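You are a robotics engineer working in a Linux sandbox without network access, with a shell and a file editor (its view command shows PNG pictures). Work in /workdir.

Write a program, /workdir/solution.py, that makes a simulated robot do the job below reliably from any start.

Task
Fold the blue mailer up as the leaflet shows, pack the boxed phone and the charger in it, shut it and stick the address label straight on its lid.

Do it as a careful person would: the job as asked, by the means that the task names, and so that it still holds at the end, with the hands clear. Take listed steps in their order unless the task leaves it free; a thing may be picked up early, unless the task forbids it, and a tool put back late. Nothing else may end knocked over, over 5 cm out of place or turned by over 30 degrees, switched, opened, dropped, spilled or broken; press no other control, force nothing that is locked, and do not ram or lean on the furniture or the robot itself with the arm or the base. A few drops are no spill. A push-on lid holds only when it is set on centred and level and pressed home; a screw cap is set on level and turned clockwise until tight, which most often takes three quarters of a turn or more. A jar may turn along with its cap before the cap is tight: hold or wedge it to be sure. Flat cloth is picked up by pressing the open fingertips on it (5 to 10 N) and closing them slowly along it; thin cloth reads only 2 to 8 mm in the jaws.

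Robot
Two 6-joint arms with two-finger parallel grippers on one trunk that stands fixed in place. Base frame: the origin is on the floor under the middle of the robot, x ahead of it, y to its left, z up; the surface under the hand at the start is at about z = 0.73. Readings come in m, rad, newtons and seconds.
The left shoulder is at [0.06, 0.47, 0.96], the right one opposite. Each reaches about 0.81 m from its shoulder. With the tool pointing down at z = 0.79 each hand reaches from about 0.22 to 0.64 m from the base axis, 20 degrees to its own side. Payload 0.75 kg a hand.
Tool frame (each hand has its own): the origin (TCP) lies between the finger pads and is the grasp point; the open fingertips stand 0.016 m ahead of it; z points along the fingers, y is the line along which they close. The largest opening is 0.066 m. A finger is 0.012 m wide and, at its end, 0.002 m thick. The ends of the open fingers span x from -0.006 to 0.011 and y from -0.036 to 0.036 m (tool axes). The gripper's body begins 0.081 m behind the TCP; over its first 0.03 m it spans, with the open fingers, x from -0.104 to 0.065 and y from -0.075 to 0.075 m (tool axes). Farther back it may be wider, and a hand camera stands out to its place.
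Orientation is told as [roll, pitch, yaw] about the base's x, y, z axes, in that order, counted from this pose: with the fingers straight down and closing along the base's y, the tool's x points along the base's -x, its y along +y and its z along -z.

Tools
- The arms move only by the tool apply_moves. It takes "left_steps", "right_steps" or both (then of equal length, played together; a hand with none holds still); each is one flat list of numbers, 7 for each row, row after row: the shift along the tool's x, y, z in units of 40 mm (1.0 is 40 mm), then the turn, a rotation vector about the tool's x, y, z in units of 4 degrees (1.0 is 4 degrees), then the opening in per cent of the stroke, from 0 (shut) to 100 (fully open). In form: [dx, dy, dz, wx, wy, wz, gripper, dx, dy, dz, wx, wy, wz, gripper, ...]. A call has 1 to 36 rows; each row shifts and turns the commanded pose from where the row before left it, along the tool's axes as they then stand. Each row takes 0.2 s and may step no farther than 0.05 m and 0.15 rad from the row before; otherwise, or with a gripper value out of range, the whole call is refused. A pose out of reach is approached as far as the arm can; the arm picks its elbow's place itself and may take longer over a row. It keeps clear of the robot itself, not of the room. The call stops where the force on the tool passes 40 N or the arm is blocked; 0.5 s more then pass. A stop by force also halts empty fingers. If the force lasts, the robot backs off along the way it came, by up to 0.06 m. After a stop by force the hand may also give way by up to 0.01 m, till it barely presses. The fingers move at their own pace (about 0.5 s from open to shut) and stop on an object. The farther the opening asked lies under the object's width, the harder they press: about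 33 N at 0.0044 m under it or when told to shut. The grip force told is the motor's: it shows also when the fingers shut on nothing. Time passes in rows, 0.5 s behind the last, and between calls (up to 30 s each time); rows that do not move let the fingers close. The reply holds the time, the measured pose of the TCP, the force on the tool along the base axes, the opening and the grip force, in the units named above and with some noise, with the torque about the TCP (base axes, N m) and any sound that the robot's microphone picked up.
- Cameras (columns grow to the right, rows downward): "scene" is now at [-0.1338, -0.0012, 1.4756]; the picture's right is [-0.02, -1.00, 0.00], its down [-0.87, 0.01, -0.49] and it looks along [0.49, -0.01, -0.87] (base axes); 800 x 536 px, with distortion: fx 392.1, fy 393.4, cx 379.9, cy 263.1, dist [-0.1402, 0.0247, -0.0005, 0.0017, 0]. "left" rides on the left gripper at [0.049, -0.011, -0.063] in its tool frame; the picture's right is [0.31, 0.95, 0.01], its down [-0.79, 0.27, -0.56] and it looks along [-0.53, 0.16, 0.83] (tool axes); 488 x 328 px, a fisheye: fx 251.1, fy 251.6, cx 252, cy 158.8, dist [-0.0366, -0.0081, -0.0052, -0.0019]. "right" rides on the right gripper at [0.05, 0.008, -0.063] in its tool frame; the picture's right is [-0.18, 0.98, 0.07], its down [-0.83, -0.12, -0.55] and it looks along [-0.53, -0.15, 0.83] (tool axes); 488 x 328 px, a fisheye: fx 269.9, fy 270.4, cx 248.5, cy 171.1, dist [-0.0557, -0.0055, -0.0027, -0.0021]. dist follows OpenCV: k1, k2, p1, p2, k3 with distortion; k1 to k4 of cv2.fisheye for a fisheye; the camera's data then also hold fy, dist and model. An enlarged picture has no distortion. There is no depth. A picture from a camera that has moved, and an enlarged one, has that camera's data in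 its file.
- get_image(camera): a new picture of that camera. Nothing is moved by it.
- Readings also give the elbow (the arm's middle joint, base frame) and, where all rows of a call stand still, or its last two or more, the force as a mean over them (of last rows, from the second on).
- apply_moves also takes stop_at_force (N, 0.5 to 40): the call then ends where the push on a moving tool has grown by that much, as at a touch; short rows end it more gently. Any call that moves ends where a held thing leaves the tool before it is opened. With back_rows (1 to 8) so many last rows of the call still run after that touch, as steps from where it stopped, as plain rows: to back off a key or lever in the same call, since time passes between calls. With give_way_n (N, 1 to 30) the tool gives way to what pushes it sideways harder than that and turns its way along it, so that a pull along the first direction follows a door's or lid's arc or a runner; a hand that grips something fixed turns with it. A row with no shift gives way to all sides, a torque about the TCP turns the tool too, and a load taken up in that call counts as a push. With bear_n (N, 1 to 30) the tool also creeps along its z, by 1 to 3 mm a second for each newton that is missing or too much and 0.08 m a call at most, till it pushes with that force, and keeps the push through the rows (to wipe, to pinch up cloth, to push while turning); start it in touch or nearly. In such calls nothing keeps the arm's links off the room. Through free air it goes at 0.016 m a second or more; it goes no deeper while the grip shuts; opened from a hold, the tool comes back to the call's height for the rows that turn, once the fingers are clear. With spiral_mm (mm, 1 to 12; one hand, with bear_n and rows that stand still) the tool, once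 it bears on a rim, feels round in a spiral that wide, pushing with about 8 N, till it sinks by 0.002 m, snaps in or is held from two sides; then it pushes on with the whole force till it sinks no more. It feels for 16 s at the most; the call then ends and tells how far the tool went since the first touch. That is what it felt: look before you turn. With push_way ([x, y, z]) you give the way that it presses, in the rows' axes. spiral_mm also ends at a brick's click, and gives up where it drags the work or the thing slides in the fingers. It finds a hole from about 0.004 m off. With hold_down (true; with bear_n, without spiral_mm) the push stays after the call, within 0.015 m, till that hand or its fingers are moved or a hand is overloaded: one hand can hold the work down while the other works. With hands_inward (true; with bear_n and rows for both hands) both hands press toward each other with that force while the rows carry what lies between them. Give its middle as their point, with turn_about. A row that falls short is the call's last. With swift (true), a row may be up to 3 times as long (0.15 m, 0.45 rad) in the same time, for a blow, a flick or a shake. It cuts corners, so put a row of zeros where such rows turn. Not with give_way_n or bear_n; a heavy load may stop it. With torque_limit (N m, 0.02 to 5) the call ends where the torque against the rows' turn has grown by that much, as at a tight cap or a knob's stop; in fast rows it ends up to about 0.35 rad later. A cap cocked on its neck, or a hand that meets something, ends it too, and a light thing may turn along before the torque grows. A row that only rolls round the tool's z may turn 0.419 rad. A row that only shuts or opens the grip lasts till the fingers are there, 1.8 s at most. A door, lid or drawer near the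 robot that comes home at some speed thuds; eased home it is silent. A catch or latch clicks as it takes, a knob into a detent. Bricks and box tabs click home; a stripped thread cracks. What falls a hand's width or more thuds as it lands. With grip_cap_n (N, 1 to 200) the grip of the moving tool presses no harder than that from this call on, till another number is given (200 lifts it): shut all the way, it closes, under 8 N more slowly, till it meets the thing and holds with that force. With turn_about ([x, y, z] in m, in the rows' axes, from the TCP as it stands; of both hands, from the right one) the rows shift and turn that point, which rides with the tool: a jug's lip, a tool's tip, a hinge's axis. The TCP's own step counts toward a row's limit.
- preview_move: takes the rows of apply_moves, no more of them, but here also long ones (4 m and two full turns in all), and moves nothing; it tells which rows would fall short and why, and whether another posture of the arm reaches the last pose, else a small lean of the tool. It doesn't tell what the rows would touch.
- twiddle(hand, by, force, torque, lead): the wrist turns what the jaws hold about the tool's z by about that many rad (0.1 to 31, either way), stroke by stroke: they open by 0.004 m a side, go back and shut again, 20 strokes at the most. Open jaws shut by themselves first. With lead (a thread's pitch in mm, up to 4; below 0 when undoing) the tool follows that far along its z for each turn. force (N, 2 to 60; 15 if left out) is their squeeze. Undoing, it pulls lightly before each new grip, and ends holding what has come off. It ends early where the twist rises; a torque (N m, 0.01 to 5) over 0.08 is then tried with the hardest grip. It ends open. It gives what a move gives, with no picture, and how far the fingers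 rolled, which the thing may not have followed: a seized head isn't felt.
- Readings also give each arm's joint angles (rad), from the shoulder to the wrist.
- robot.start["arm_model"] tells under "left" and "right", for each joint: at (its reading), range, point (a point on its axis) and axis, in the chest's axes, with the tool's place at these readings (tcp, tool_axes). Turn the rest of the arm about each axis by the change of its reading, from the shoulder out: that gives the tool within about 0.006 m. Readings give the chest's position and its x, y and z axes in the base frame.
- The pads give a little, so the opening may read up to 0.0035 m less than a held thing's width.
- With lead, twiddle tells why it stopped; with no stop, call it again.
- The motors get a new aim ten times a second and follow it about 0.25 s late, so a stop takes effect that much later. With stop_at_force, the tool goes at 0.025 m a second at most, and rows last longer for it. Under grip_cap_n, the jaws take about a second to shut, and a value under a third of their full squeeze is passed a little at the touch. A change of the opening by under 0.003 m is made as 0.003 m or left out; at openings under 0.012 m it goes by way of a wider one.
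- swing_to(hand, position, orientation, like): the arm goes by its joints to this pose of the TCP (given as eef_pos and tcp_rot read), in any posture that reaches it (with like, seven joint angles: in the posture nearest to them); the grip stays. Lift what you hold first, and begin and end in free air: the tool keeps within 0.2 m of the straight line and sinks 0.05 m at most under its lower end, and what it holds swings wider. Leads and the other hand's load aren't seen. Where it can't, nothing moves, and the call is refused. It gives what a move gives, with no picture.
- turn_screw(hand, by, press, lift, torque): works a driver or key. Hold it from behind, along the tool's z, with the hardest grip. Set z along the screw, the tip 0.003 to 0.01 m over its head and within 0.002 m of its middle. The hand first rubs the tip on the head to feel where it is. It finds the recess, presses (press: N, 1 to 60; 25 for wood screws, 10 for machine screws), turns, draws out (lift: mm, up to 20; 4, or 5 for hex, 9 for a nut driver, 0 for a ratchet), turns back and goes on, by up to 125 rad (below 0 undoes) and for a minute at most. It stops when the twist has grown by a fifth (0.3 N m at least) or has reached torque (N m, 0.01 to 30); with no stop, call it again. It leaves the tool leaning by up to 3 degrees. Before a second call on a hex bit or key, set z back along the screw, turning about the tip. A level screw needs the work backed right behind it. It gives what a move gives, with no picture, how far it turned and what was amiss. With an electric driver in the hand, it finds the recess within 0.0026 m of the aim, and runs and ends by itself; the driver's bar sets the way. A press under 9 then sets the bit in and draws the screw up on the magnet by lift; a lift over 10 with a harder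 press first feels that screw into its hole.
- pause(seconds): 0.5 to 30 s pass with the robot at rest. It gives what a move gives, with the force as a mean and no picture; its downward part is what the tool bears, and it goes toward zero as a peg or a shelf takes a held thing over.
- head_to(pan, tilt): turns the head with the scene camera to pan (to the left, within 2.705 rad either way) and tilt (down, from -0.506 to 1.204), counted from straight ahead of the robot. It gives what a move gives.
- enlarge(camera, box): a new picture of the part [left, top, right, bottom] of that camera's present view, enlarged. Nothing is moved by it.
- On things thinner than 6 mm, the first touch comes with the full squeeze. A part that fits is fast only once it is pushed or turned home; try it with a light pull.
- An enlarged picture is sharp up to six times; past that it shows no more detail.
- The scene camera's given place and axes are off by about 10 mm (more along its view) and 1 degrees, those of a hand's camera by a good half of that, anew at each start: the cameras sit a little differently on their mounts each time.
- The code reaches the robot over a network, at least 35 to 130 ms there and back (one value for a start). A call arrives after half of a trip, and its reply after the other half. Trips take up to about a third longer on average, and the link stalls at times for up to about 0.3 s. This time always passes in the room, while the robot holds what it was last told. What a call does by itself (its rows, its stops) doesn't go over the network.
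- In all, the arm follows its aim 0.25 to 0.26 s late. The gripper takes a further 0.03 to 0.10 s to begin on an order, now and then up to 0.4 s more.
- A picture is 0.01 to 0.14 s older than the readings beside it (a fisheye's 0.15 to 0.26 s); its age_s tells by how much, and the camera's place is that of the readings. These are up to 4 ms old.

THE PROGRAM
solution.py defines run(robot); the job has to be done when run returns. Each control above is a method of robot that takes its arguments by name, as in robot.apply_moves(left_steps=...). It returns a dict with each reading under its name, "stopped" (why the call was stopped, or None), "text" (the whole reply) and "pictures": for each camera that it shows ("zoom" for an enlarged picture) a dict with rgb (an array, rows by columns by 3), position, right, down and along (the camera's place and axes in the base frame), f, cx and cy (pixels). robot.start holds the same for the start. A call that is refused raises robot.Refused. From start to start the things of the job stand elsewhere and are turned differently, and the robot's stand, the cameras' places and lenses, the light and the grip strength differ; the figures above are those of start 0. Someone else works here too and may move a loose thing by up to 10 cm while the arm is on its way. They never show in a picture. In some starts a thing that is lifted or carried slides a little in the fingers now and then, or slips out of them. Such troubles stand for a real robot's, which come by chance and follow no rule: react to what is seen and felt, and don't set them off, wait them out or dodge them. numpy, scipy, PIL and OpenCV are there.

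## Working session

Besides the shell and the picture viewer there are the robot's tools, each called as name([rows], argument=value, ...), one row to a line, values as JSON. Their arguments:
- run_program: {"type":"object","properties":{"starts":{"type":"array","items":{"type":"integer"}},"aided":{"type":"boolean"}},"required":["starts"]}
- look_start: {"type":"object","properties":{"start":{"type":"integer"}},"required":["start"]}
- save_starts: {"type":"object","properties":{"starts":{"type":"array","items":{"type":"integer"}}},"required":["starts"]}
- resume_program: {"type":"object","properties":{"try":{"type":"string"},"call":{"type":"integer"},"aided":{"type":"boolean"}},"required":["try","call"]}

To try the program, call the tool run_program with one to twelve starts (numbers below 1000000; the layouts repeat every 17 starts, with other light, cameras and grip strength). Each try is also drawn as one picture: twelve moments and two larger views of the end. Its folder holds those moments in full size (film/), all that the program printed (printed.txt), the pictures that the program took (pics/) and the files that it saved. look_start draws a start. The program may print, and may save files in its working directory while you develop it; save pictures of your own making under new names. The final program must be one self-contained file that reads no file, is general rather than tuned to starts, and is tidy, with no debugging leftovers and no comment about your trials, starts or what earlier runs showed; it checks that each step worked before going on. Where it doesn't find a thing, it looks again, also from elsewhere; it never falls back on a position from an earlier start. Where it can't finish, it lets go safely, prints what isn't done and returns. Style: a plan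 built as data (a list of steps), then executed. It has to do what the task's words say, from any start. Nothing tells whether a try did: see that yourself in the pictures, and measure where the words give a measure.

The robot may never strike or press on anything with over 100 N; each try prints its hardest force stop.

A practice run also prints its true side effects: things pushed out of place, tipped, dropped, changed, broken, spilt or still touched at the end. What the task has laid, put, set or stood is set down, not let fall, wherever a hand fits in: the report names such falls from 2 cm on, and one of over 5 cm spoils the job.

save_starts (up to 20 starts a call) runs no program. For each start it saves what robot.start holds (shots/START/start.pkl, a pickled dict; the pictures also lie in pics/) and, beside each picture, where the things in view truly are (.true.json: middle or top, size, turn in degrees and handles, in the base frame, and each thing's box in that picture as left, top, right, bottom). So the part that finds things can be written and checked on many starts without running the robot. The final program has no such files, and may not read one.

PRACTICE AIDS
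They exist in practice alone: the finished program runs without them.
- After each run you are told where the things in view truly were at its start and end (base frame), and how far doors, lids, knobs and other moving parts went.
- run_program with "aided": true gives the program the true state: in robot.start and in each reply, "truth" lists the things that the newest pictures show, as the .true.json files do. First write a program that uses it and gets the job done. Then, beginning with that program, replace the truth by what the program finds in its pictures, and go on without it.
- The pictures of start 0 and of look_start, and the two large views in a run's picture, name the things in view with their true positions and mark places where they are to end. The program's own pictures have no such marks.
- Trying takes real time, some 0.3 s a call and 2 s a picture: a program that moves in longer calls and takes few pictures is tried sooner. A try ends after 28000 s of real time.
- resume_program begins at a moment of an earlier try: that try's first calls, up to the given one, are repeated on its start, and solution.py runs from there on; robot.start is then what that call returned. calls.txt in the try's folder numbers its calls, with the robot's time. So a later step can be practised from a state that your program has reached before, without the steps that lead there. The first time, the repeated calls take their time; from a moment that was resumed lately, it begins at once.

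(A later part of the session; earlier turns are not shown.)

```bash
cd /workdir && cat src/h_job.py
```

```text
# The job

MIRROR = np.diag([1.0, -1.0, 1.0, 1.0])
LID_TOP = 60.5
NEAREST = 0.285


class Hands:
    """Simple moves at the mailer. They are written for the left hand and mirrored for the right one."""

    def __init__(self, body):
        self.body = body
        self.box = None
        self.angles = {name: 0.0 for name in PANELS}
        self.things = {}
        self.grips = {}
        self.spins = {hand: 150 for hand in HANDS}

    def at(self, hand, tip, axes, opening=0, finger=0, force=(0, 0, 0), on=np.eye(4), frame=None):
        """An aim for one fingertip (finger is 1 or -1), or for the middle between the two."""
        frame = self.box if frame is None else frame
        point = mm(2, finger * opening / 2, 16)
        T, force = on @ pose(axes, mm(*tip) - axes @ point), np.array(force, float)
        if hand == "right":
            T, point, force = MIRROR @ T @ MIRROR, point * [1, -1, 1], force * [1, -1, 1]
        return Aim(frame @ T, frame[:3, :3] @ force, point, opening / 1000)

    def play(self, paths, step=30, **options):
        self.body.move(paths, step=step / 1000, **options)

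    def go(self, hand, *aims, **options):
        self.play({hand: aims}, **options)

    def wait(self, seconds):
        self.body.call("pause", seconds=seconds)

    def gripped(self, hand, what, low=1, high=4):
        width = 1000 * self.body.reply[hand + "_grip_width"]
        if not low <= width <= high:
            raise Trouble(f"the {hand} hand has no hold on the {what}")
        return width

    def miss(self, hand):
        goal = self.body.arms[hand].goal
        return apply(self.body.where(hand), goal.at) - apply(goal.T, goal.at)

    def let_go(self, hand, way=(0, 0, 60)):
        T = self.body.arms[hand].goal.T
        self.go(hand, Aim(T), Aim(pose(p=self.box[:3, :3] @ (mm(*way) * [1, SIDE[hand], 1])) @ T), step=20)

    def release(self, hand, opening=20, up=0):
        """Unload the hand, open it and draw it back along its fingers."""
        T = self.body.arms[hand].goal.T
        self.grips.pop(hand, None)
        self.go(hand, Aim(T), Aim(T, opening=opening / 1000), rest=2, step=5, grip_cap_n=200)
        self.go(hand, Aim(pose(p=mm(0, 0, up)) @ T @ pose(p=mm(0, 0, -70))), step=20)

    def rest_aim(self, hand):
        return self.at(hand, (-20, 215, 135), lean(80, 15, np.clip(self.spins[hand], 35, 225)), 20)

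    def park(self, **spins):
        """Bring the named hands to rest beside the mailer, then give them these spins."""
        for hand in spins.keys() & self.grips.keys():
            self.release(hand)
        paths = {hand: [self.rest_aim(hand)] for hand in spins}
        self.spins.update(spins)
        paths = {hand: path + [self.rest_aim(hand)] for hand, path in paths.items()
                 if not np.allclose(self.rest_aim(hand).T, self.body.arms[hand].goal.T, atol=0.03)}
        if paths:
            self.play(paths)
        for arm in self.body.arms.values():
            arm.adrift |= any(np.linalg.norm(self.miss(hand)) > 0.0045 for hand in spins)
        for hand in spins:
            if self.body.arms[hand].adrift:
                self.body.swing(hand, self.rest_aim(hand).T)

    def park_free_hands(self):
        self.park(**{hand: self.spins[hand] for hand in HANDS if hand not in self.grips})

    def bear(self, hand, *aims):
        """Go through ever deeper aims till the hand presses as hard as they ask."""
        for aim in aims:
            self.go(hand, aim, step=4)
            if self.body.reply[hand + "_force"][2] > 2 - aim.force[2]:
                break

    def hold_down(self, hand, x, y, axes, force=20):
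        def tips(z, force=0):
            return self.at(hand, (x, y, z), axes, force=(0, 0, -force))

        self.go(hand, tips(75), tips(9))
        self.bear(hand, tips(4, force), tips(2, force))

    def hold_front(self, hand):
        def jaws(z, opening, force=0):
            return self.at(hand, (-52, 45 + 0.33 * z, z), lean(90, 18, 270), opening, force=(0, 0, -force))

        self.park(**{hand: 240})
        self.go(hand, jaws(85, 40), jaws(22, 26), step=20)
        self.go(hand, jaws(22, 8), jaws(22, 0), jaws(22, 0), jaws(22, 0), jaws(22, 0, 14), step=5)
        self.grips[hand] = "front"
        self.gripped(hand, "front wall")

    def on_side(self, hand, z, opening=0, force=0, roll=0):
        return self.at(hand, (-5 - 0.16 * z, 90, z), tilted(-12.5, roll, 180), opening, force=(0, 0, -force))

    def hold_side(self, hand):
        """Hold the mailer by its finished side wall, else by the two ears."""
        if self.grips.get(hand) == "side":
            return
        if self.angles[hand + " inner"] > 170:
            self.park(**{hand: 180})
            self.go(hand, self.on_side(hand, 85, 30), self.on_side(hand, 20, 26), step=20)
            self.go(hand, *[self.on_side(hand, 20)] * 4, self.on_side(hand, 20, 0, 10))
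            self.gripped(hand, "side wall", 6, 11)
        else:
            self.clamp_ears(hand)
        self.grips[hand] = "side"

    def on_ears(self, hand, z, opening, force=0):
        return self.at(hand, (11 - 0.1 * z, 89.5, z), tilted(-26, 0, 0), opening, force=(0, 0, -force))

    def clamp_ears(self, hand):
        """Stand on the floor astride the ears, and shut on them while the other hand keeps the back wall upright."""
        other, lid = OTHER[hand], self.angles["lid"]
        self.park(left=0, right=0)
        self.go(hand, self.on_ears(hand, 85, 40), self.on_ears(hand, 10, 40), step=20)
        self.go(hand, self.on_ears(hand, 4, 40, 12), step=4)
        self.pinch_wing(other, 35)
        way = span(self.angles["back"], 88, 12)
        self.go(other, *[self.on_wing(other, -lid / 4.5, back, lid + 2, 35) for back in way], step=8)
        self.angles.update(back=88)
        self.go(hand, *[self.on_ears(hand, 8, opening) for opening in (40, 20, 8, 8, 8)],
                self.on_ears(hand, 4, 8, 12), step=4)
        self.go(hand, self.on_ears(hand, 4, 0, 12), rest=3)
        self.gripped(hand, "ears")

    def on_wing(self, hand, wing, back, lid, rise=0):
        return self.at(hand, (176, 110, 1.5), turn(EZ, -rise) @ lean(90, 90, 0),
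                       on=panel_pose("left wing", {"left wing": wing, "back": back, "lid": lid}))

    def pinch_wing(self, hand, rise=0):
        """Take the lid's wing from the side; near the table the hand comes from above to keep its rail clear."""
        back, lid, wing = self.angles["back"], self.angles["lid"], self.angles[hand + " wing"]
        slope = np.interp(back + lid, [15, 36, 60, 75], [40, 25, 10, 0])
        place = spot("left wing", {"back": back, "lid": lid, "left wing": wing}, (176, 108, 1.5))[0]
        axes = panel_pose("left wing", {"back": back, "lid": lid, "left wing": slope})[:3, :3]
        axes = axes @ turn(EZ, -rise) @ lean(90, 90, 0)
        self.go(hand, self.at(hand, (90, 200, 125), lean(65, 25, 15), 44),
                self.at(hand, place - 55 * axes[:, 2], axes, 44))
        self.go(hand, self.at(hand, place, axes, 44), step=15)
        self.go(hand, self.on_wing(hand, slope, back, lid, rise), rest=3, step=3)
        self.grips[hand] = "wing"
        self.gripped(hand, "wing")

    def on_flap(self, hand, lid, flap, opening=0, off=0, force=0):
        return self.at(hand, (242.5 + 0.14 * off, 57 + off, 1.5), turn(EZ, -8) @ lean(90, 90, 0), opening,
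                       force=(0, 0, -force), on=panel_pose("flap", {"back": 90, "lid": lid, "flap": flap}))

    def hold_flap(self, hand):
        if self.grips.get(hand) == "flap":
            return
        now = self.angles["lid"], self.angles["flap"]
        opening = 18 if self.angles[hand + " wing"] > 45 else 36
        self.park(**{hand: 240 - 0.8 * now[1]})
        self.go(hand, self.at(hand, (30, 185, 180), lean(75, 50, self.spins[hand]), opening),
                self.on_flap(hand, *now, opening, 55), self.on_flap(hand, *now, opening), step=20)
        self.go(hand, self.on_flap(hand, *now), rest=3)
        self.grips[hand] = "flap"
        self.gripped(hand, "tuck flap")

    def bend(self, hand, lid, flap, force=0):
        """With the tuck flap in the hand, bring the lid and the flap to these angles."""
        now = np.array([self.angles["lid"], self.angles["flap"]])
        way = np.linspace(now, (lid, flap), 2 + int(np.abs(now - (lid, flap)).max() / 20))
        self.angles.update(lid=lid, flap=flap)
        self.go(hand, *[self.on_flap(hand, *angles, force=force) for angles in way[1:]], step=12)

    def carry(self, hands, goal, pull=0):
        """Take the mailer, as these hands hold it, along the table."""
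        paths = {}
        for hand in hands:
            aim = self.body.arms[hand].goal
            T = goal @ inv(self.box) @ aim.T
            force = aim.force + pull * unit(T[:3, 3] - aim.T[:3, 3])
            paths[hand] = [Aim(aim.T, force, aim.at), Aim(T, force, aim.at), Aim(T, aim.force, aim.at)]
        self.play(paths, step=8)
        self.box = goal

    def drag(self, goal):
        """Move the blank by pressing on its two flat sides; a hand that is short of reach leans outward."""
        def tips(hand, out, z, force=0, frame=None):
            x, back = (40, 12) if self.angles["back"] < 15 else (20, 0)
            return self.at(hand, (x, 123, z), tilted(back, out, 90), force=(0, 0, -force), frame=frame)

        def room(hand, out):
            return min(8, *joint_room(hand, [tips(hand, out, z, 0, T).T for T in (self.box, goal) for z in (0, 80)]))

        leans = [(hand, max((6, 14, 22, 30), key=lambda out: room(hand, out))) for hand in HANDS]
        self.park(left=90, right=90)
        self.play({hand: [tips(hand, out, 80), tips(hand, out, 9)] for hand, out in leans})
        self.play({hand: [tips(hand, out, 3), tips(hand, out, 2, 10)] for hand, out in leans}, step=4)
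        self.carry(HANDS, goal, 7.5)
        self.play({hand: [tips(hand, out, 3), tips(hand, out, 80)] for hand, out in leans}, step=20)

    def shove(self, goal):
        """Move the mailer between both hands, by the outside of its side walls."""
        def tips(hand, back, y, z, force=0, frame=None):
            return self.at(hand, (0, y, z), tilted(back, 44, 90), 50, force=(0, -force, 0), frame=frame)

        def room(hand, back):
            poses = [tips(hand, back, 120, z, 0, T).T for T in (self.box, goal) for z in (28, 90)]
            return min(8, *joint_room(hand, poses))

        def both(*places):
            return {hand: [tips(hand, back, *place) for place in places] for hand, back in leans}

        leans = [(hand, max((0, 10, 20), key=lambda back: room(hand, back))) for hand in HANDS]
        self.park(left=90, right=90)
        self.play(both((140, 90), (122, 28)), step=20)
        self.play(both((99, 28), (99, 28, 5)), step=5)
        self.carry(HANDS, goal)
        self.play(both((99, 28), (122, 28), (140, 90)), step=10)

    def move_mailer(self, goal):
        if self.angles["flap"] > 45:
            self.shove(goal)
        elif self.angles["right inner"] > 170:
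            self.park(left=self.spins["left"])
            self.hold_side("right")
            self.carry(["right"], goal)
        elif self.angles["front"] > 70:
            self.park(right=self.spins["right"])
            self.hold_front("left")
            self.carry(["left"], goal)
            self.release("left", 24)
        else:
            self.drag(goal)


class Folder(Hands):
    """The folds. Card springs back by about half, so each one is bent well past square and held there."""

    # For each angle of an ear: the hand's lean backward and outward, its spin and its opening.
    EAR_HAND = {"back": np.array([(0, -2, 26, 265, 62), (20, -4, 26, 262, 57), (40, -5, 24, 255, 50),
                                  (60, -7, 20, 250, 38), (80, -14, 13, 246, 22), (100, -17, 8, 240, 8),
                                  (120, -21, 3, 238, 0), (140, -25, 2, 236, 0), (160, -29, 2, 238, 0)]),
                "front": np.array([(0, -3, 12, 240, 0), (90, -11, 10, 240, 0), (160, -3, 12, 240, 0)])}

    def prise_wing(self):
        """Pin the lid beside the wing's crease with one finger, and tip the wing's edge up with the other."""
        def jaws(angle, z, force=0, width=66, opening=None):
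            aim = self.at("left", (166, 70.8, z), turn(EX, angle) @ lean(180, 30, 0), width, 1, (0, 0, -force))
            aim.opening = (width if opening is None else opening) / 1000
            return aim

        self.park(left=0, right=240)
        self.go("left", self.at("left", (120, 140, 100), lean(180, 15, 0), 20))
        self.go("left", jaws(-3, 70), jaws(-3, 11), grip={"left": STROKE})
        self.go("left", jaws(-3, 5), jaws(-3, 4, 14), step=4)
        self.go("left", *[jaws(angle, 3, 15, 57, 54) for angle in (-3, -3, -3, *span(-3, 1, 0.3))],
                grip={"left": 0.054}, grip_cap_n=9)
        self.go("left", *[jaws(angle, 3, 15, 58, 0) for angle in (1, 25)], grip={"left": 0}, step=5, grip_cap_n=13)
        width = self.gripped("left", "card's edge", 42, 64)
        self.go("left", jaws(7, 3, 6, width, 0), step=5)  # A leaning fingertip would jam in the crease.
        self.go("left", jaws(7, 3), jaws(7, 4), jaws(4, 8), jaws(0, 20), grip={"left": STROKE}, step=6, grip_cap_n=200)
        self.go("left", jaws(0, 70))

    def raise_back(self):
        """Scoop up the lifted wing and swing the lid and the back wall up by it."""
        def scoop(y, z, opening=36):
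            return self.at("left", (176, y, z), lean(90, 45, 0), opening, -1)

        self.park(left=0, right=240)
        self.hold_down("right", -10, 55, lean(90, 15, 250))
        if self.angles["back"] > 12:
            self.pinch_wing("left")
        else:
            self.go("left", scoop(150, 60), scoop(142, 9))
            self.go("left", scoop(136, 3), scoop(120, 3), step=8)
            self.go("left", scoop(104, 16, 30), self.on_wing("left", 40, 0, 0), step=6, rest=3)
            self.gripped("left", "wing")
        self.swing_back(75, 6)
        self.let_go("right", (-20, 30, 60))
        self.park(right=240)
        self.swing_back(116, 6)
        self.wait(4)
        self.swing_back(58, 0)
        self.release("left", 40)

    def swing_back(self, back, lid):
        way = span(self.angles["back"], back, 15)[1:]
        wings = np.interp(way, [15, 30, 45, 75, 90, 142], [40, 35, 20, 0, 0, -18])
        self.angles.update({"back": back, "left wing": wings[-1]})
        self.go("left", *[self.on_wing("left", wing, angle, lid) for wing, angle in zip(wings, way)], step=12)

    def crease_front(self):
        """Hold the front wall down and tip the mailer over it by the wing."""
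        def tipped(angle):
            R = turn(EY, -angle)
            T = self.box @ pose(R, crease - R @ crease) @ inv(self.box)
            return Aim(T @ self.on_wing("left", max(0, 15 - angle / 2), back - angle / 4, lid).T)

        crease, back, lid = PANELS["front"][1], self.angles["back"], self.angles["lid"]
        self.park(left=0, right=240)
        self.hold_down("right", -74, 25, lean(90, 22, 255))
< truncated lines 309-413 >
...n(86, np.interp(angle, [10, 60], [42, 28]), 180), 66, 1)

        self.hold_side(OTHER[hand])
        self.park(**{hand: 180})
        self.go(hand, scoop(0, -10, 70), scoop(0, -8, 14))
        self.go(hand, scoop(0, -3, 7), scoop(4, 12), step=5)
        self.angles[hand + " outer"] = 40
        self.go(hand, *[scoop(angle, 16) for angle in span(15, 88, 15)], step=10, rest=8)
        self.go(hand, scoop(65, 16), scoop(48, 14), scoop(34, 10), scoop(32, -14), scoop(32, -14, 45), step=12)

    def roll_side(self, hand):
        """Push the outer wall upright, roll the inner wall over the ears and work its tab into the slot."""
        def pushing(outer, force=2, off=0, up=0):
            axes = lean(86, np.interp(outer + roll, [50, 85], [42, 22]), 180)
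            place, _ = touching("left inner", {"left outer": outer, "left inner": roll}, (-20, 171), axes)
            return self.at(hand, place + off * EY - up * axes[:, 2], axes, 0, -1, (0, -force, 0))

        def rolling(angle):
            place, normal = spot("left inner", {"left outer": 90, "left inner": angle},
                                 (angle / 15 - 20, np.interp(angle, [25, 50, 100, 150], [177, 181, 183, 199]), 0))
            back, out = (np.interp(angle, [30, 65, 90, 130], keys) for keys in ([1, 1, -2, -12], [22, 22, 18, 0]))
            reach = (np.interp(angle, [30, 75, 95], [112, 103, 96]) - place[1]) / np.cos(np.radians(out))
            return self.at(hand, place + np.interp(angle, [20, 90], [2, 0]) * EY, tilted(back, out, 180), reach, -1,
                           4 * normal - [0, 2, 2 * (angle > 100)])

        def on_top(z, force=0):
            return self.at(hand, (-10, 88.5, z), tilted(-8, 5, 210), 2, force=(0, 0, -force))

        self.hold_side(OTHER[hand])
        self.park(**{hand: 180})
        outer, roll = self.angles[hand + " outer"], self.angles[hand + " inner"]
        self.go(hand, pushing(outer, 0, 16, 70), pushing(outer, 0, 14), step=20)
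        self.angles.update({hand + " outer": 90, hand + " inner": 180})
        self.go(hand, *map(pushing, span(outer, 85, 12)), *map(rolling, span(roll + 25, 175, 13)), step=6)
        self.go(hand, self.on_side(hand, 20, 24), self.on_side(hand, 11, 24, 3), step=3)
        clicks = self.body.clicks
        self.go(hand, self.on_side(hand, 12), step=3, rest=4)
        self.gripped(hand, "rolled wall", 6, 12)
        for _ in range(3):
            caught = self.body.clicks > clicks
            self.go(hand, *[self.on_side(hand, 16, 0, 20, roll) for roll in (-10, -10, -10, 0)], step=3)
            if caught:
                break
        self.release(hand, 24)
        self.go(hand, on_top(80), on_top(67), step=6)
        self.bear(hand, *[on_top(z, 16) for z in (64, 62.5, 61)])
        self.go(hand, on_top(64), on_top(80), step=6)

    def open_lid_wide(self):
        """Bend the lid back, out of the way of the side walls and of the things that go in."""
        self.clamp_ears("right")
        self.go("right", self.on_ears("right", 4, 0, 19))
        way = span(self.angles["lid"], -70, 15)[1:]
        self.angles.update(back=80, lid=-35)
        self.go("left", *[self.on_wing("left", -lid / 4.5, 88, lid, 35) for lid in way], step=12)
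        self.wait(4)
        self.go("left", *[self.on_wing("left", -lid / 4.5, 88, lid, 35) for lid in (-52, -35)], step=12)
        self.release("left", 40)
        self.release("right")

    def fold_flap(self):
        self.park(right=180)
        self.hold_flap("left")
        self.bend("left", 0, self.angles["flap"], 6)
        self.bend("left", 0, 126, 6)
        self.wait(8)
        self.bend("left", 0, 75, 6)

    def fold_wing(self, hand):
        def finger(angle, force=3, off=0, out=0):
            axes = lean(np.interp(angle, [0, 60, 150], [75, 90, 108]), 72, 180)
            place, normal = touching("left wing", {"back": 90, "left wing": angle}, (165, 122), axes)
            return self.at(hand, place - off * normal - out * axes[:, 2], axes, force=force * normal)

        start = self.angles[hand + " wing"]
        self.hold_flap(OTHER[hand])
        if hand in self.grips:
            self.release(hand)
        else:
            self.park(**{hand: 180})
        self.bend(OTHER[hand], 0, 75, 6)
        self.go(hand, self.at(hand, (45, 195, 150), lean(75, 72, 180)), finger(start, 0, 14, 50), finger(start, 0, 14))
        self.go(hand, *map(finger, span(start, 155, 20)), step=8)
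        self.wait(4)
        self.angles[hand + " wing"], self.spins[hand] = 90, 180
        self.go(hand, finger(135, 0), finger(110, 0), finger(90, 0), finger(90, 0, 0, 40), step=12)

    def on_lid(self, hand, lid, reach, y, axes, force=0, off=0):
        place, normal = spot("lid", {"back": 90, "lid": lid}, (110.4 + reach, y, -off))
        return self.at(hand, place, axes, force=force * normal)

    def reopen_lid(self):
        """Bend the lid back from where it springs to when its flap has missed."""
        def on_wall(z, force=0):
            return self.at("left", (-32, 89 + 0.5 * (z - 61), z), tilted(-8, 26, 180), force=(0, 0, -force))

        self.angles.update(lid=min(self.angles["lid"], 53), flap=62)
        self.park(left=180)
        self.go("left", on_wall(110), on_wall(68))
        self.bear("left", on_wall(62, 12), on_wall(60, 12))
        self.hold_flap("right")
        self.bend("right", -12, 75)
        self.wait(3)
        self.bend("right", 22, 75)
        self.let_go("left", (0, 40, 40))

    def shut_lid(self):
        """The left hand squeezes the tuck flap toward the lid and sets it in behind the front wall."""
        def astride(lid, flap, opening=28.5, up=0):
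            angles = {"back": 90, "lid": lid, "flap": flap}
            rear, front = spot("lid", angles, (171, 20, 0))[0], spot("flap", angles, (242, 20, 0))[0]
            axes = tilted(np.degrees(np.arcsin(unit(front - rear)[2])), 6, 90)
            return self.at("left", (rear + front) / 2 - up * axes[:, 2], axes, opening,
                           force=(0, 0, -3 * (opening < 60)))

        def lead(lid, force=3.5, off=1):
            return self.on_lid("right", lid, 66, 45, tilted(20, 60, 175), force, off)

        if self.angles["lid"] > 35:
            self.reopen_lid()
        self.hold_flap("right")
        self.park(left=90)
        self.bend("right", 52, 72)
        self.bend("right", 46, 80)
        self.go("left", astride(44, 80, 66, 70), astride(44, 80, 66, 25), step=20)
        self.go("left", astride(44, 80, 66), step=5)
        self.release("right", 14)
        self.angles.update(lid=44, flap=112)
        self.go("left", astride(44, 80, 58), astride(44, 96, 48), astride(44, 112), step=2, rest=2)
        self.angles.update(lid=65)
        self.go("left", astride(55, 112), astride(65, 112), step=4)
        self.go("right", self.at("right", (0, 140, 130), tilted(10, 60, 180)), lead(65, 0, 30), lead(65, 0, 10))
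        self.go("right", lead(65), step=3)
        self.go("left", astride(65, 112, 60), grip={"left": 0.06}, grip_cap_n=200, rest=2)
        self.angles.update(flap=104)
        self.go("left", astride(65, 112, 60, 50), self.at("left", (-40, 90, 140), tilted(0, 15, 180)), step=20)
        self.angles.update(lid=85, flap=93)
        self.go("right", lead(76), lead(85), step=3)
        self.press_lid()
        self.go("right", lead(85, 0), lead(85, 0, 13), step=3)
        self.let_go("right", (0, 20, 40))
        self.spins.update(left=180)
        self.park(right=180)
        self.angles.update(lid=90, flap=90)
        self.wait(10)
        self.leave_lid()

    def press_lid(self):
        self.go("left", *[self.on_lid("left", 90, 80, 45, tilted(0, 15, 180), 0, off) for off in (50, 16)])
        self.go("left", self.on_lid("left", 90, 80, 45, tilted(0, 15, 180), 5), step=3, rest=2)

    def leave_lid(self):
        self.go("left", *[self.on_lid("left", 90, 80, 45, tilted(0, 15, 180), 0, off) for off in (0, 8)], step=2)
        self.let_go("left", (0, 20, 50))


class Packer(Folder):
    """Handles the phone, the charger and the label."""

    LABEL_PLACE = pose(p=mm(1, -16, LID_TOP))
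    DEEPEST = 18  # Any lower, the fingers would wedge between the walls as they let go of the phone.

    def reaching(self, place):
        """The left hand's lean at a place on the table: away from the robot close by, toward the shoulder far off."""
        x, y, _ = shoulder("left") - place
        if place[0] < NEAREST:
            return 0, np.interp(place[0], [0.16, 0.2, 0.25, NEAREST], [55, 40, 18, 10])
        return np.degrees(np.arctan2(y, x)), np.degrees(np.arcsin(np.clip((np.hypot(x, y) - 0.56) / 0.215, 0, 0.6)))

    def slide(self, name, goal):
        """Press the fingertips on a thing and slide it over the table."""
        def tips(place, z, force=(0, 0, 0)):
            opening = 66 if z > 30 else 24 if tilt < 15 else 0
            return self.at("left", z * axes[:, 2] / axes[2, 2], axes, opening, force=force, frame=pose(p=place))

        start = self.things[name].T[:3, 3]
        azimuth, tilt = max(map(self.reaching, (start, goal)), key=lambda needed: needed[1])
        axes = lean(azimuth, tilt, 100)
        start = self.close_in("left", name, tips(start, 110), tips(start, 45)).T[:3, 3]
        force = 4 * unit(goal - start) - 9 * EZ
        self.go("left", tips(start, 25), tips(start, 8))
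        self.bear("left", *[tips(start, z, -9 * EZ) for z in (5, 3, 1.5, 0)])
        self.go("left", Aim(self.body.arms["left"].goal.T, force), tips(goal, 0, force), tips(goal, 0, -9 * EZ), step=8)
        self.go("left", tips(goal, 0), tips(goal, 30), tips(goal, 90), step=20)

    def pick(self, name):
        def jaws(thing, z, opening=66):
            self.spins["left"] += np.degrees(wrap(2 * (yaw_of(thing.T) - np.radians(self.spins["left"])))) / 2
            return self.at("left", (0, 0, z), lean(0, 0, self.spins["left"]), opening,
                           frame=pose(p=[*thing.T[:2, 3], self.box[2, 3]]))

        self.arrange([name], apply(self.box, 1.3 * card_points(self.angles)))
        self.spins["left"], thing = 150, self.things[name]
        thing = self.close_in("left", name, jaws(thing, 110), jaws(thing, 55))
        self.go("left", jaws(thing, 40), jaws(thing, 24), step=7, rest=1)
        thing = thing._replace(T=pose(p=-self.miss("left")) @ thing.T)
        self.go("left", jaws(thing, 22), jaws(thing, 7), step=5, rest=1)
        if self.miss("left")[2] > 0.006:
            raise Trouble(f"a finger has landed on the {name}")
        self.go("left", jaws(thing, 7, 0), grip={"left": 0}, grip_cap_n=20, rest=6)
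        width = self.gripped("left", name, 1000 * thing.size[1] - 9, 1000 * thing.size[1] + 5)
        self.grips["left"] = name
        self.go("left", jaws(thing, 40, 0), step=10, carrying=True)
        return width

    def pack(self, name, level):
        """Lay a thing lengthwise in the middle of the mailer, on what lies there up to this level."""
        def jaws(x, y, z, opening=0):
            return self.at("left", (x, y, z), lean(0, 0, 90), opening)

        self.park(left=90, right=self.spins["right"])
        width = self.pick(name)
        self.spins["left"] = 90
        self.go("left", jaws(-15, 205, 45), jaws(-10, 185, 90), jaws(-2, 0, 90), step=20, carrying=True)
        y, z = -self.slipped(80) if name == PHONE else 0, max(level + 7, self.DEEPEST)
        self.go("left", jaws(-2, y, 90), jaws(-1, y, z + 20), step=15, carrying=True)
        self.go("left", jaws(-1, y, z), step=4, rest=1)
        self.gripped("left", name, width - 3, width + 3)
        self.go("left", jaws(-1, y, z, width + 4), grip={"left": (width + 4) / 1000}, grip_cap_n=200, rest=2)
        self.grips.pop("left", None)
        self.go("left", jaws(-1, y, z + 10, width + 4), jaws(-1, y, z + 24, width + 10), step=4)
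        self.go("left", jaws(-4, y, 90, width + 10))

    def on_label(self, frame, azimuth, dip, opening=0, off=0, up=0):
        """An aim at the label's near right corner, which overhangs the feeder."""
        return self.at("right", np.array([-30, 19, up]) + off * turn(EZ, azimuth)[:, 0],
                       lean(azimuth, 90 - dip, azimuth + 90), opening, frame=frame)

    def peel(self):
        """Take the label off its feeder, and tell from which direction it is held."""
        def way_to(label):
            def room(way):
                aim = self.on_label(label.T, *way, 20, 20)
                return min(0.012, PLATFORM.clearance(apply(aim.T, wireframe(hand_parts("right", 0.02)))).min())

            return max([(109, 12), (106, 20), (103, 28), (101, 35), (98, 42)], key=room)

        label = self.things[LABEL]
        label = self.close_in("right", LABEL, self.on_label(label.T, 100, 40, 20, 30, 60),
                              self.on_label(label.T, *way_to(label), 20, 25))
        frame, way = label.T, way_to(label)
        self.go("right", self.on_label(frame, *way, 20), step=5, rest=1)
        self.go("right", self.on_label(frame, *way), step=4, rest=4)
        self.grips["right"] = LABEL
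        self.go("right", self.on_label(frame, *way, up=40), step=2.5)
        self.go("right", self.on_label(frame, *way, up=70))
        return way[0]

    def on_print(self, y, z, force=0, opening=40):
        return self.at("left", (0, y, z), tilted(0, 12, 90), opening, force=(0, 0, -force), on=self.LABEL_PLACE)

    def lay_label(self):
        """The left hand keeps the lid down while the label's edge lands, then pins that edge."""
        self.park(left=90, right=190)
        azimuth = self.peel()
        frame = self.box @ self.LABEL_PLACE
        self.go("right", self.on_label(frame, azimuth, 15, up=70), self.on_label(frame, azimuth, 15, up=45), step=20)
        frame = self.straightened(frame, azimuth)
        self.go("left", self.on_print(55, 60), self.on_print(55, 10))
        self.go("left", self.on_print(55, 0, 5), step=4)
        self.go("right", self.on_label(frame, azimuth, 15, up=40), self.on_label(frame, azimuth, 15, up=12), step=3)
        self.go("left", self.on_print(55, 0), self.on_print(50, 14), self.on_print(10, 14), self.on_print(10, 0),
                self.on_print(10, 0, 5), step=5)
        self.go("right", self.on_label(frame, azimuth, 15, 10, up=12), rest=3)
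        self.grips.pop("right", None)
        self.go("right", self.on_label(frame, azimuth, 15, 10, 26, 12), step=2)
        self.go("right", self.on_label(frame, 100, 35, 10, 70, 70))
        self.park(right=190)
        self.go("left", self.on_print(10, 0), self.on_print(10, 15), step=5)
        for y, opening in product((0, -20, 20), (18, 54)):
            self.go("left", *[self.on_print(y, z, force, opening)
                              for z, force in ((14, 0), (0, 0), (0, 6), (0, 6), (0, 6), (0, 0), (14, 0))], step=5)
        self.let_go("left")

    def press_home(self):
        self.park(left=180)
        self.press_lid()
        self.wait(4)
        self.label_when_shut = self.label_on_lid()
        self.leave_lid()
```

```bash
cd /workdir && sed -n 305,415p src/h_job.py
```

```text
        crease, back, lid = PANELS["front"][1], self.angles["back"], self.angles["lid"]
        self.park(left=0, right=240)
        self.hold_down("right", -74, 25, lean(90, 22, 255))
        self.pinch_wing("left")
        self.go("left", *map(tipped, (15, 30, 44)), step=12, rest=15)
        self.go("left", *map(tipped, (30, 14)), step=12)
        self.let_go("right", (0, 30, 70))
        self.go("left", tipped(0), step=12)
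        self.release("left", 40)

    def fold_front(self):
        def finger(angle, push=1):
            axes = turn(EY, -3) @ lean(90, np.interp(angle, [30, 100], [10, 25]), 270)
            place, normal = spot("front", {"front": angle}, (-110 if angle < 90 and push else -95, 42, 0))
            force = 8 * normal
            if angle < 90 and push:
                place, force = place - 15 * EZ, 6 * normal + [3 * normal[2], 0, -2 * normal[0] * normal[2]]
            return self.at("left", place, axes, np.interp(angle, [35, 95], [66, 30]) if push else 30, 1, push * force)

        start = self.angles["front"]
        x, y, z = spot("front", self.angles, (-110, 42, 0))[0]
        upright = turn(EY, -3) @ lean(90, 10, 270)
        self.park(left=240, right=240)
        self.hold_down("right", 35, 12, lean(90, 30, 270))
        self.go("left", self.at("left", (x - 6, y, z + 50), upright, 66, 1),
                self.at("left", (x - 6, y, z + 12), upright, 66, 1))
        self.go("left", self.at("left", (x - 5, y, max(3, z - 15)), upright, 66, 1), step=10)
        self.angles["front"] = 140
        self.go("left", *map(finger, span(max(20, start), 144, 14)), step=6)
        self.wait(14)
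        self.angles["front"] = 85
        self.go("left", *[finger(angle, 0) for angle in (125, 105, 85, 75)], step=10)
        self.let_go("left", (0, 30, 60))
        self.let_go("right", (0, 35, 70))

    def fold_back(self):
        self.park(left=0, right=240)
        self.hold_down("right", -22, 55, lean(90, 15, 250))
        self.pinch_wing("left")
        self.swing_back(83, 6)
        self.let_go("right", (-10, 30, 80))
        self.park(right=240)
        self.swing_back(146, 8)
        self.wait(18)
        self.swing_back(86, 2)
        self.release("left", 40, 25)

    def fold_ear(self, hand, wall, peak):
        def finger(angle, force=3, off=0, up=0):
            *attitude, opening = (np.interp(angle, table[:, 0], column) for column in table.T[1:])
            axes = tilted(*attitude)
            outer = np.sign(axes[0, 1])
            place, normal = touching(ear, {wall: self.angles[wall], ear: angle},
                                     (88 if wall == "back" else -88, np.interp(angle, [20, 60], [127, 124])),
                                     axes, [outer] if opening > 1 else [-1, 1])
            return self.at(hand, place - off * normal - up * axes[:, 2], axes, opening, outer, force * normal)

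        ear, table, start = f"left {wall} ear", self.EAR_HAND[wall], self.angles[f"{hand} {wall} ear"]
        self.go(hand, finger(start, 0, 10, 50), finger(start, 0, 10), step=20)
        self.go(hand, *map(finger, span(start + 15, peak, 20)), step=8)
        self.wait(5)
        self.angles[f"{hand} {wall} ear"] = 90
        self.go(hand, finger(145, 0), finger(120, 0), finger(98, 0), finger(98, 0, 8, 45), step=12)
        self.park(**{hand: 240})

    def fold_back_ear(self, hand):
        """The other hand stands on the floor, and its rail props the lid."""
        def prop(z, force=0, axes=tilted(-13, 10, 262)):
            return self.at(other, (-3 - 0.1 * z, 48 + 0.28 * z, z), axes, force=(0, 0, -force))

        other = OTHER[hand]
        self.park(left=240, right=240)
        self.go(other, self.at(other, (-30, 100, 100), tilted(-13, 10, 262)), prop(80), prop(9), step=20)
        self.go(other, prop(3), prop(2, 20), step=4)
        self.angles["back"] = 63
        self.go(other, prop(2, 20, tilted(9, 16, 280)), step=6)
        self.fold_ear(hand, "back", 170)
        self.go(other, prop(2, 20), prop(3), prop(80), step=15)

    def fold_front_ear(self, hand):
        self.park(**{hand: 240})
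        self.hold_front(OTHER[hand])
        self.angles["front"] = 90
        self.fold_ear(hand, "front", 164)
        self.release(OTHER[hand])

    def crease_side(self, hand):
        """Hold the outer wall down and tip the mailer over it."""
        def tipped(angle, force):
            R = turn(EX, -SIDE[hand] * angle)
            T = self.box @ pose(R, crease - R @ crease) @ inv(self.box) @ hold.T
            return Aim(T, (0, 0, -force), apply(inv(T) @ self.box, crease))

        other, crease = OTHER[hand], mm(0, 93.4 * SIDE[hand], 0)
        self.hold_side(other)
        hold = self.body.arms[other].goal
        self.park(**{hand: 180})
        self.hold_down(hand, -20, 145, tilted(-4, 14, 180), 14)
        self.go(other, tipped(0, 0), tipped(17, 4), tipped(34, 4), step=12, rest=20)
        self.go(other, tipped(17, 0), tipped(6, 0), step=12)
        self.let_go(hand, (0, 20, 70))
        self.go(other, tipped(0, 0), hold, step=12)

    def raise_side(self, hand):
        """Scoop up the side's lifted edge with the lower of the open fingers."""
        def scoop(angle, reach, up=0):
            place = spot("left outer", {"left outer": angle}, (-20, 215.1 - reach, 0))[0]
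            return self.at(hand, place + up * EZ, lean(86, np.interp(angle, [10, 60], [42, 28]), 180), 66, 1)

        self.hold_side(OTHER[hand])
```

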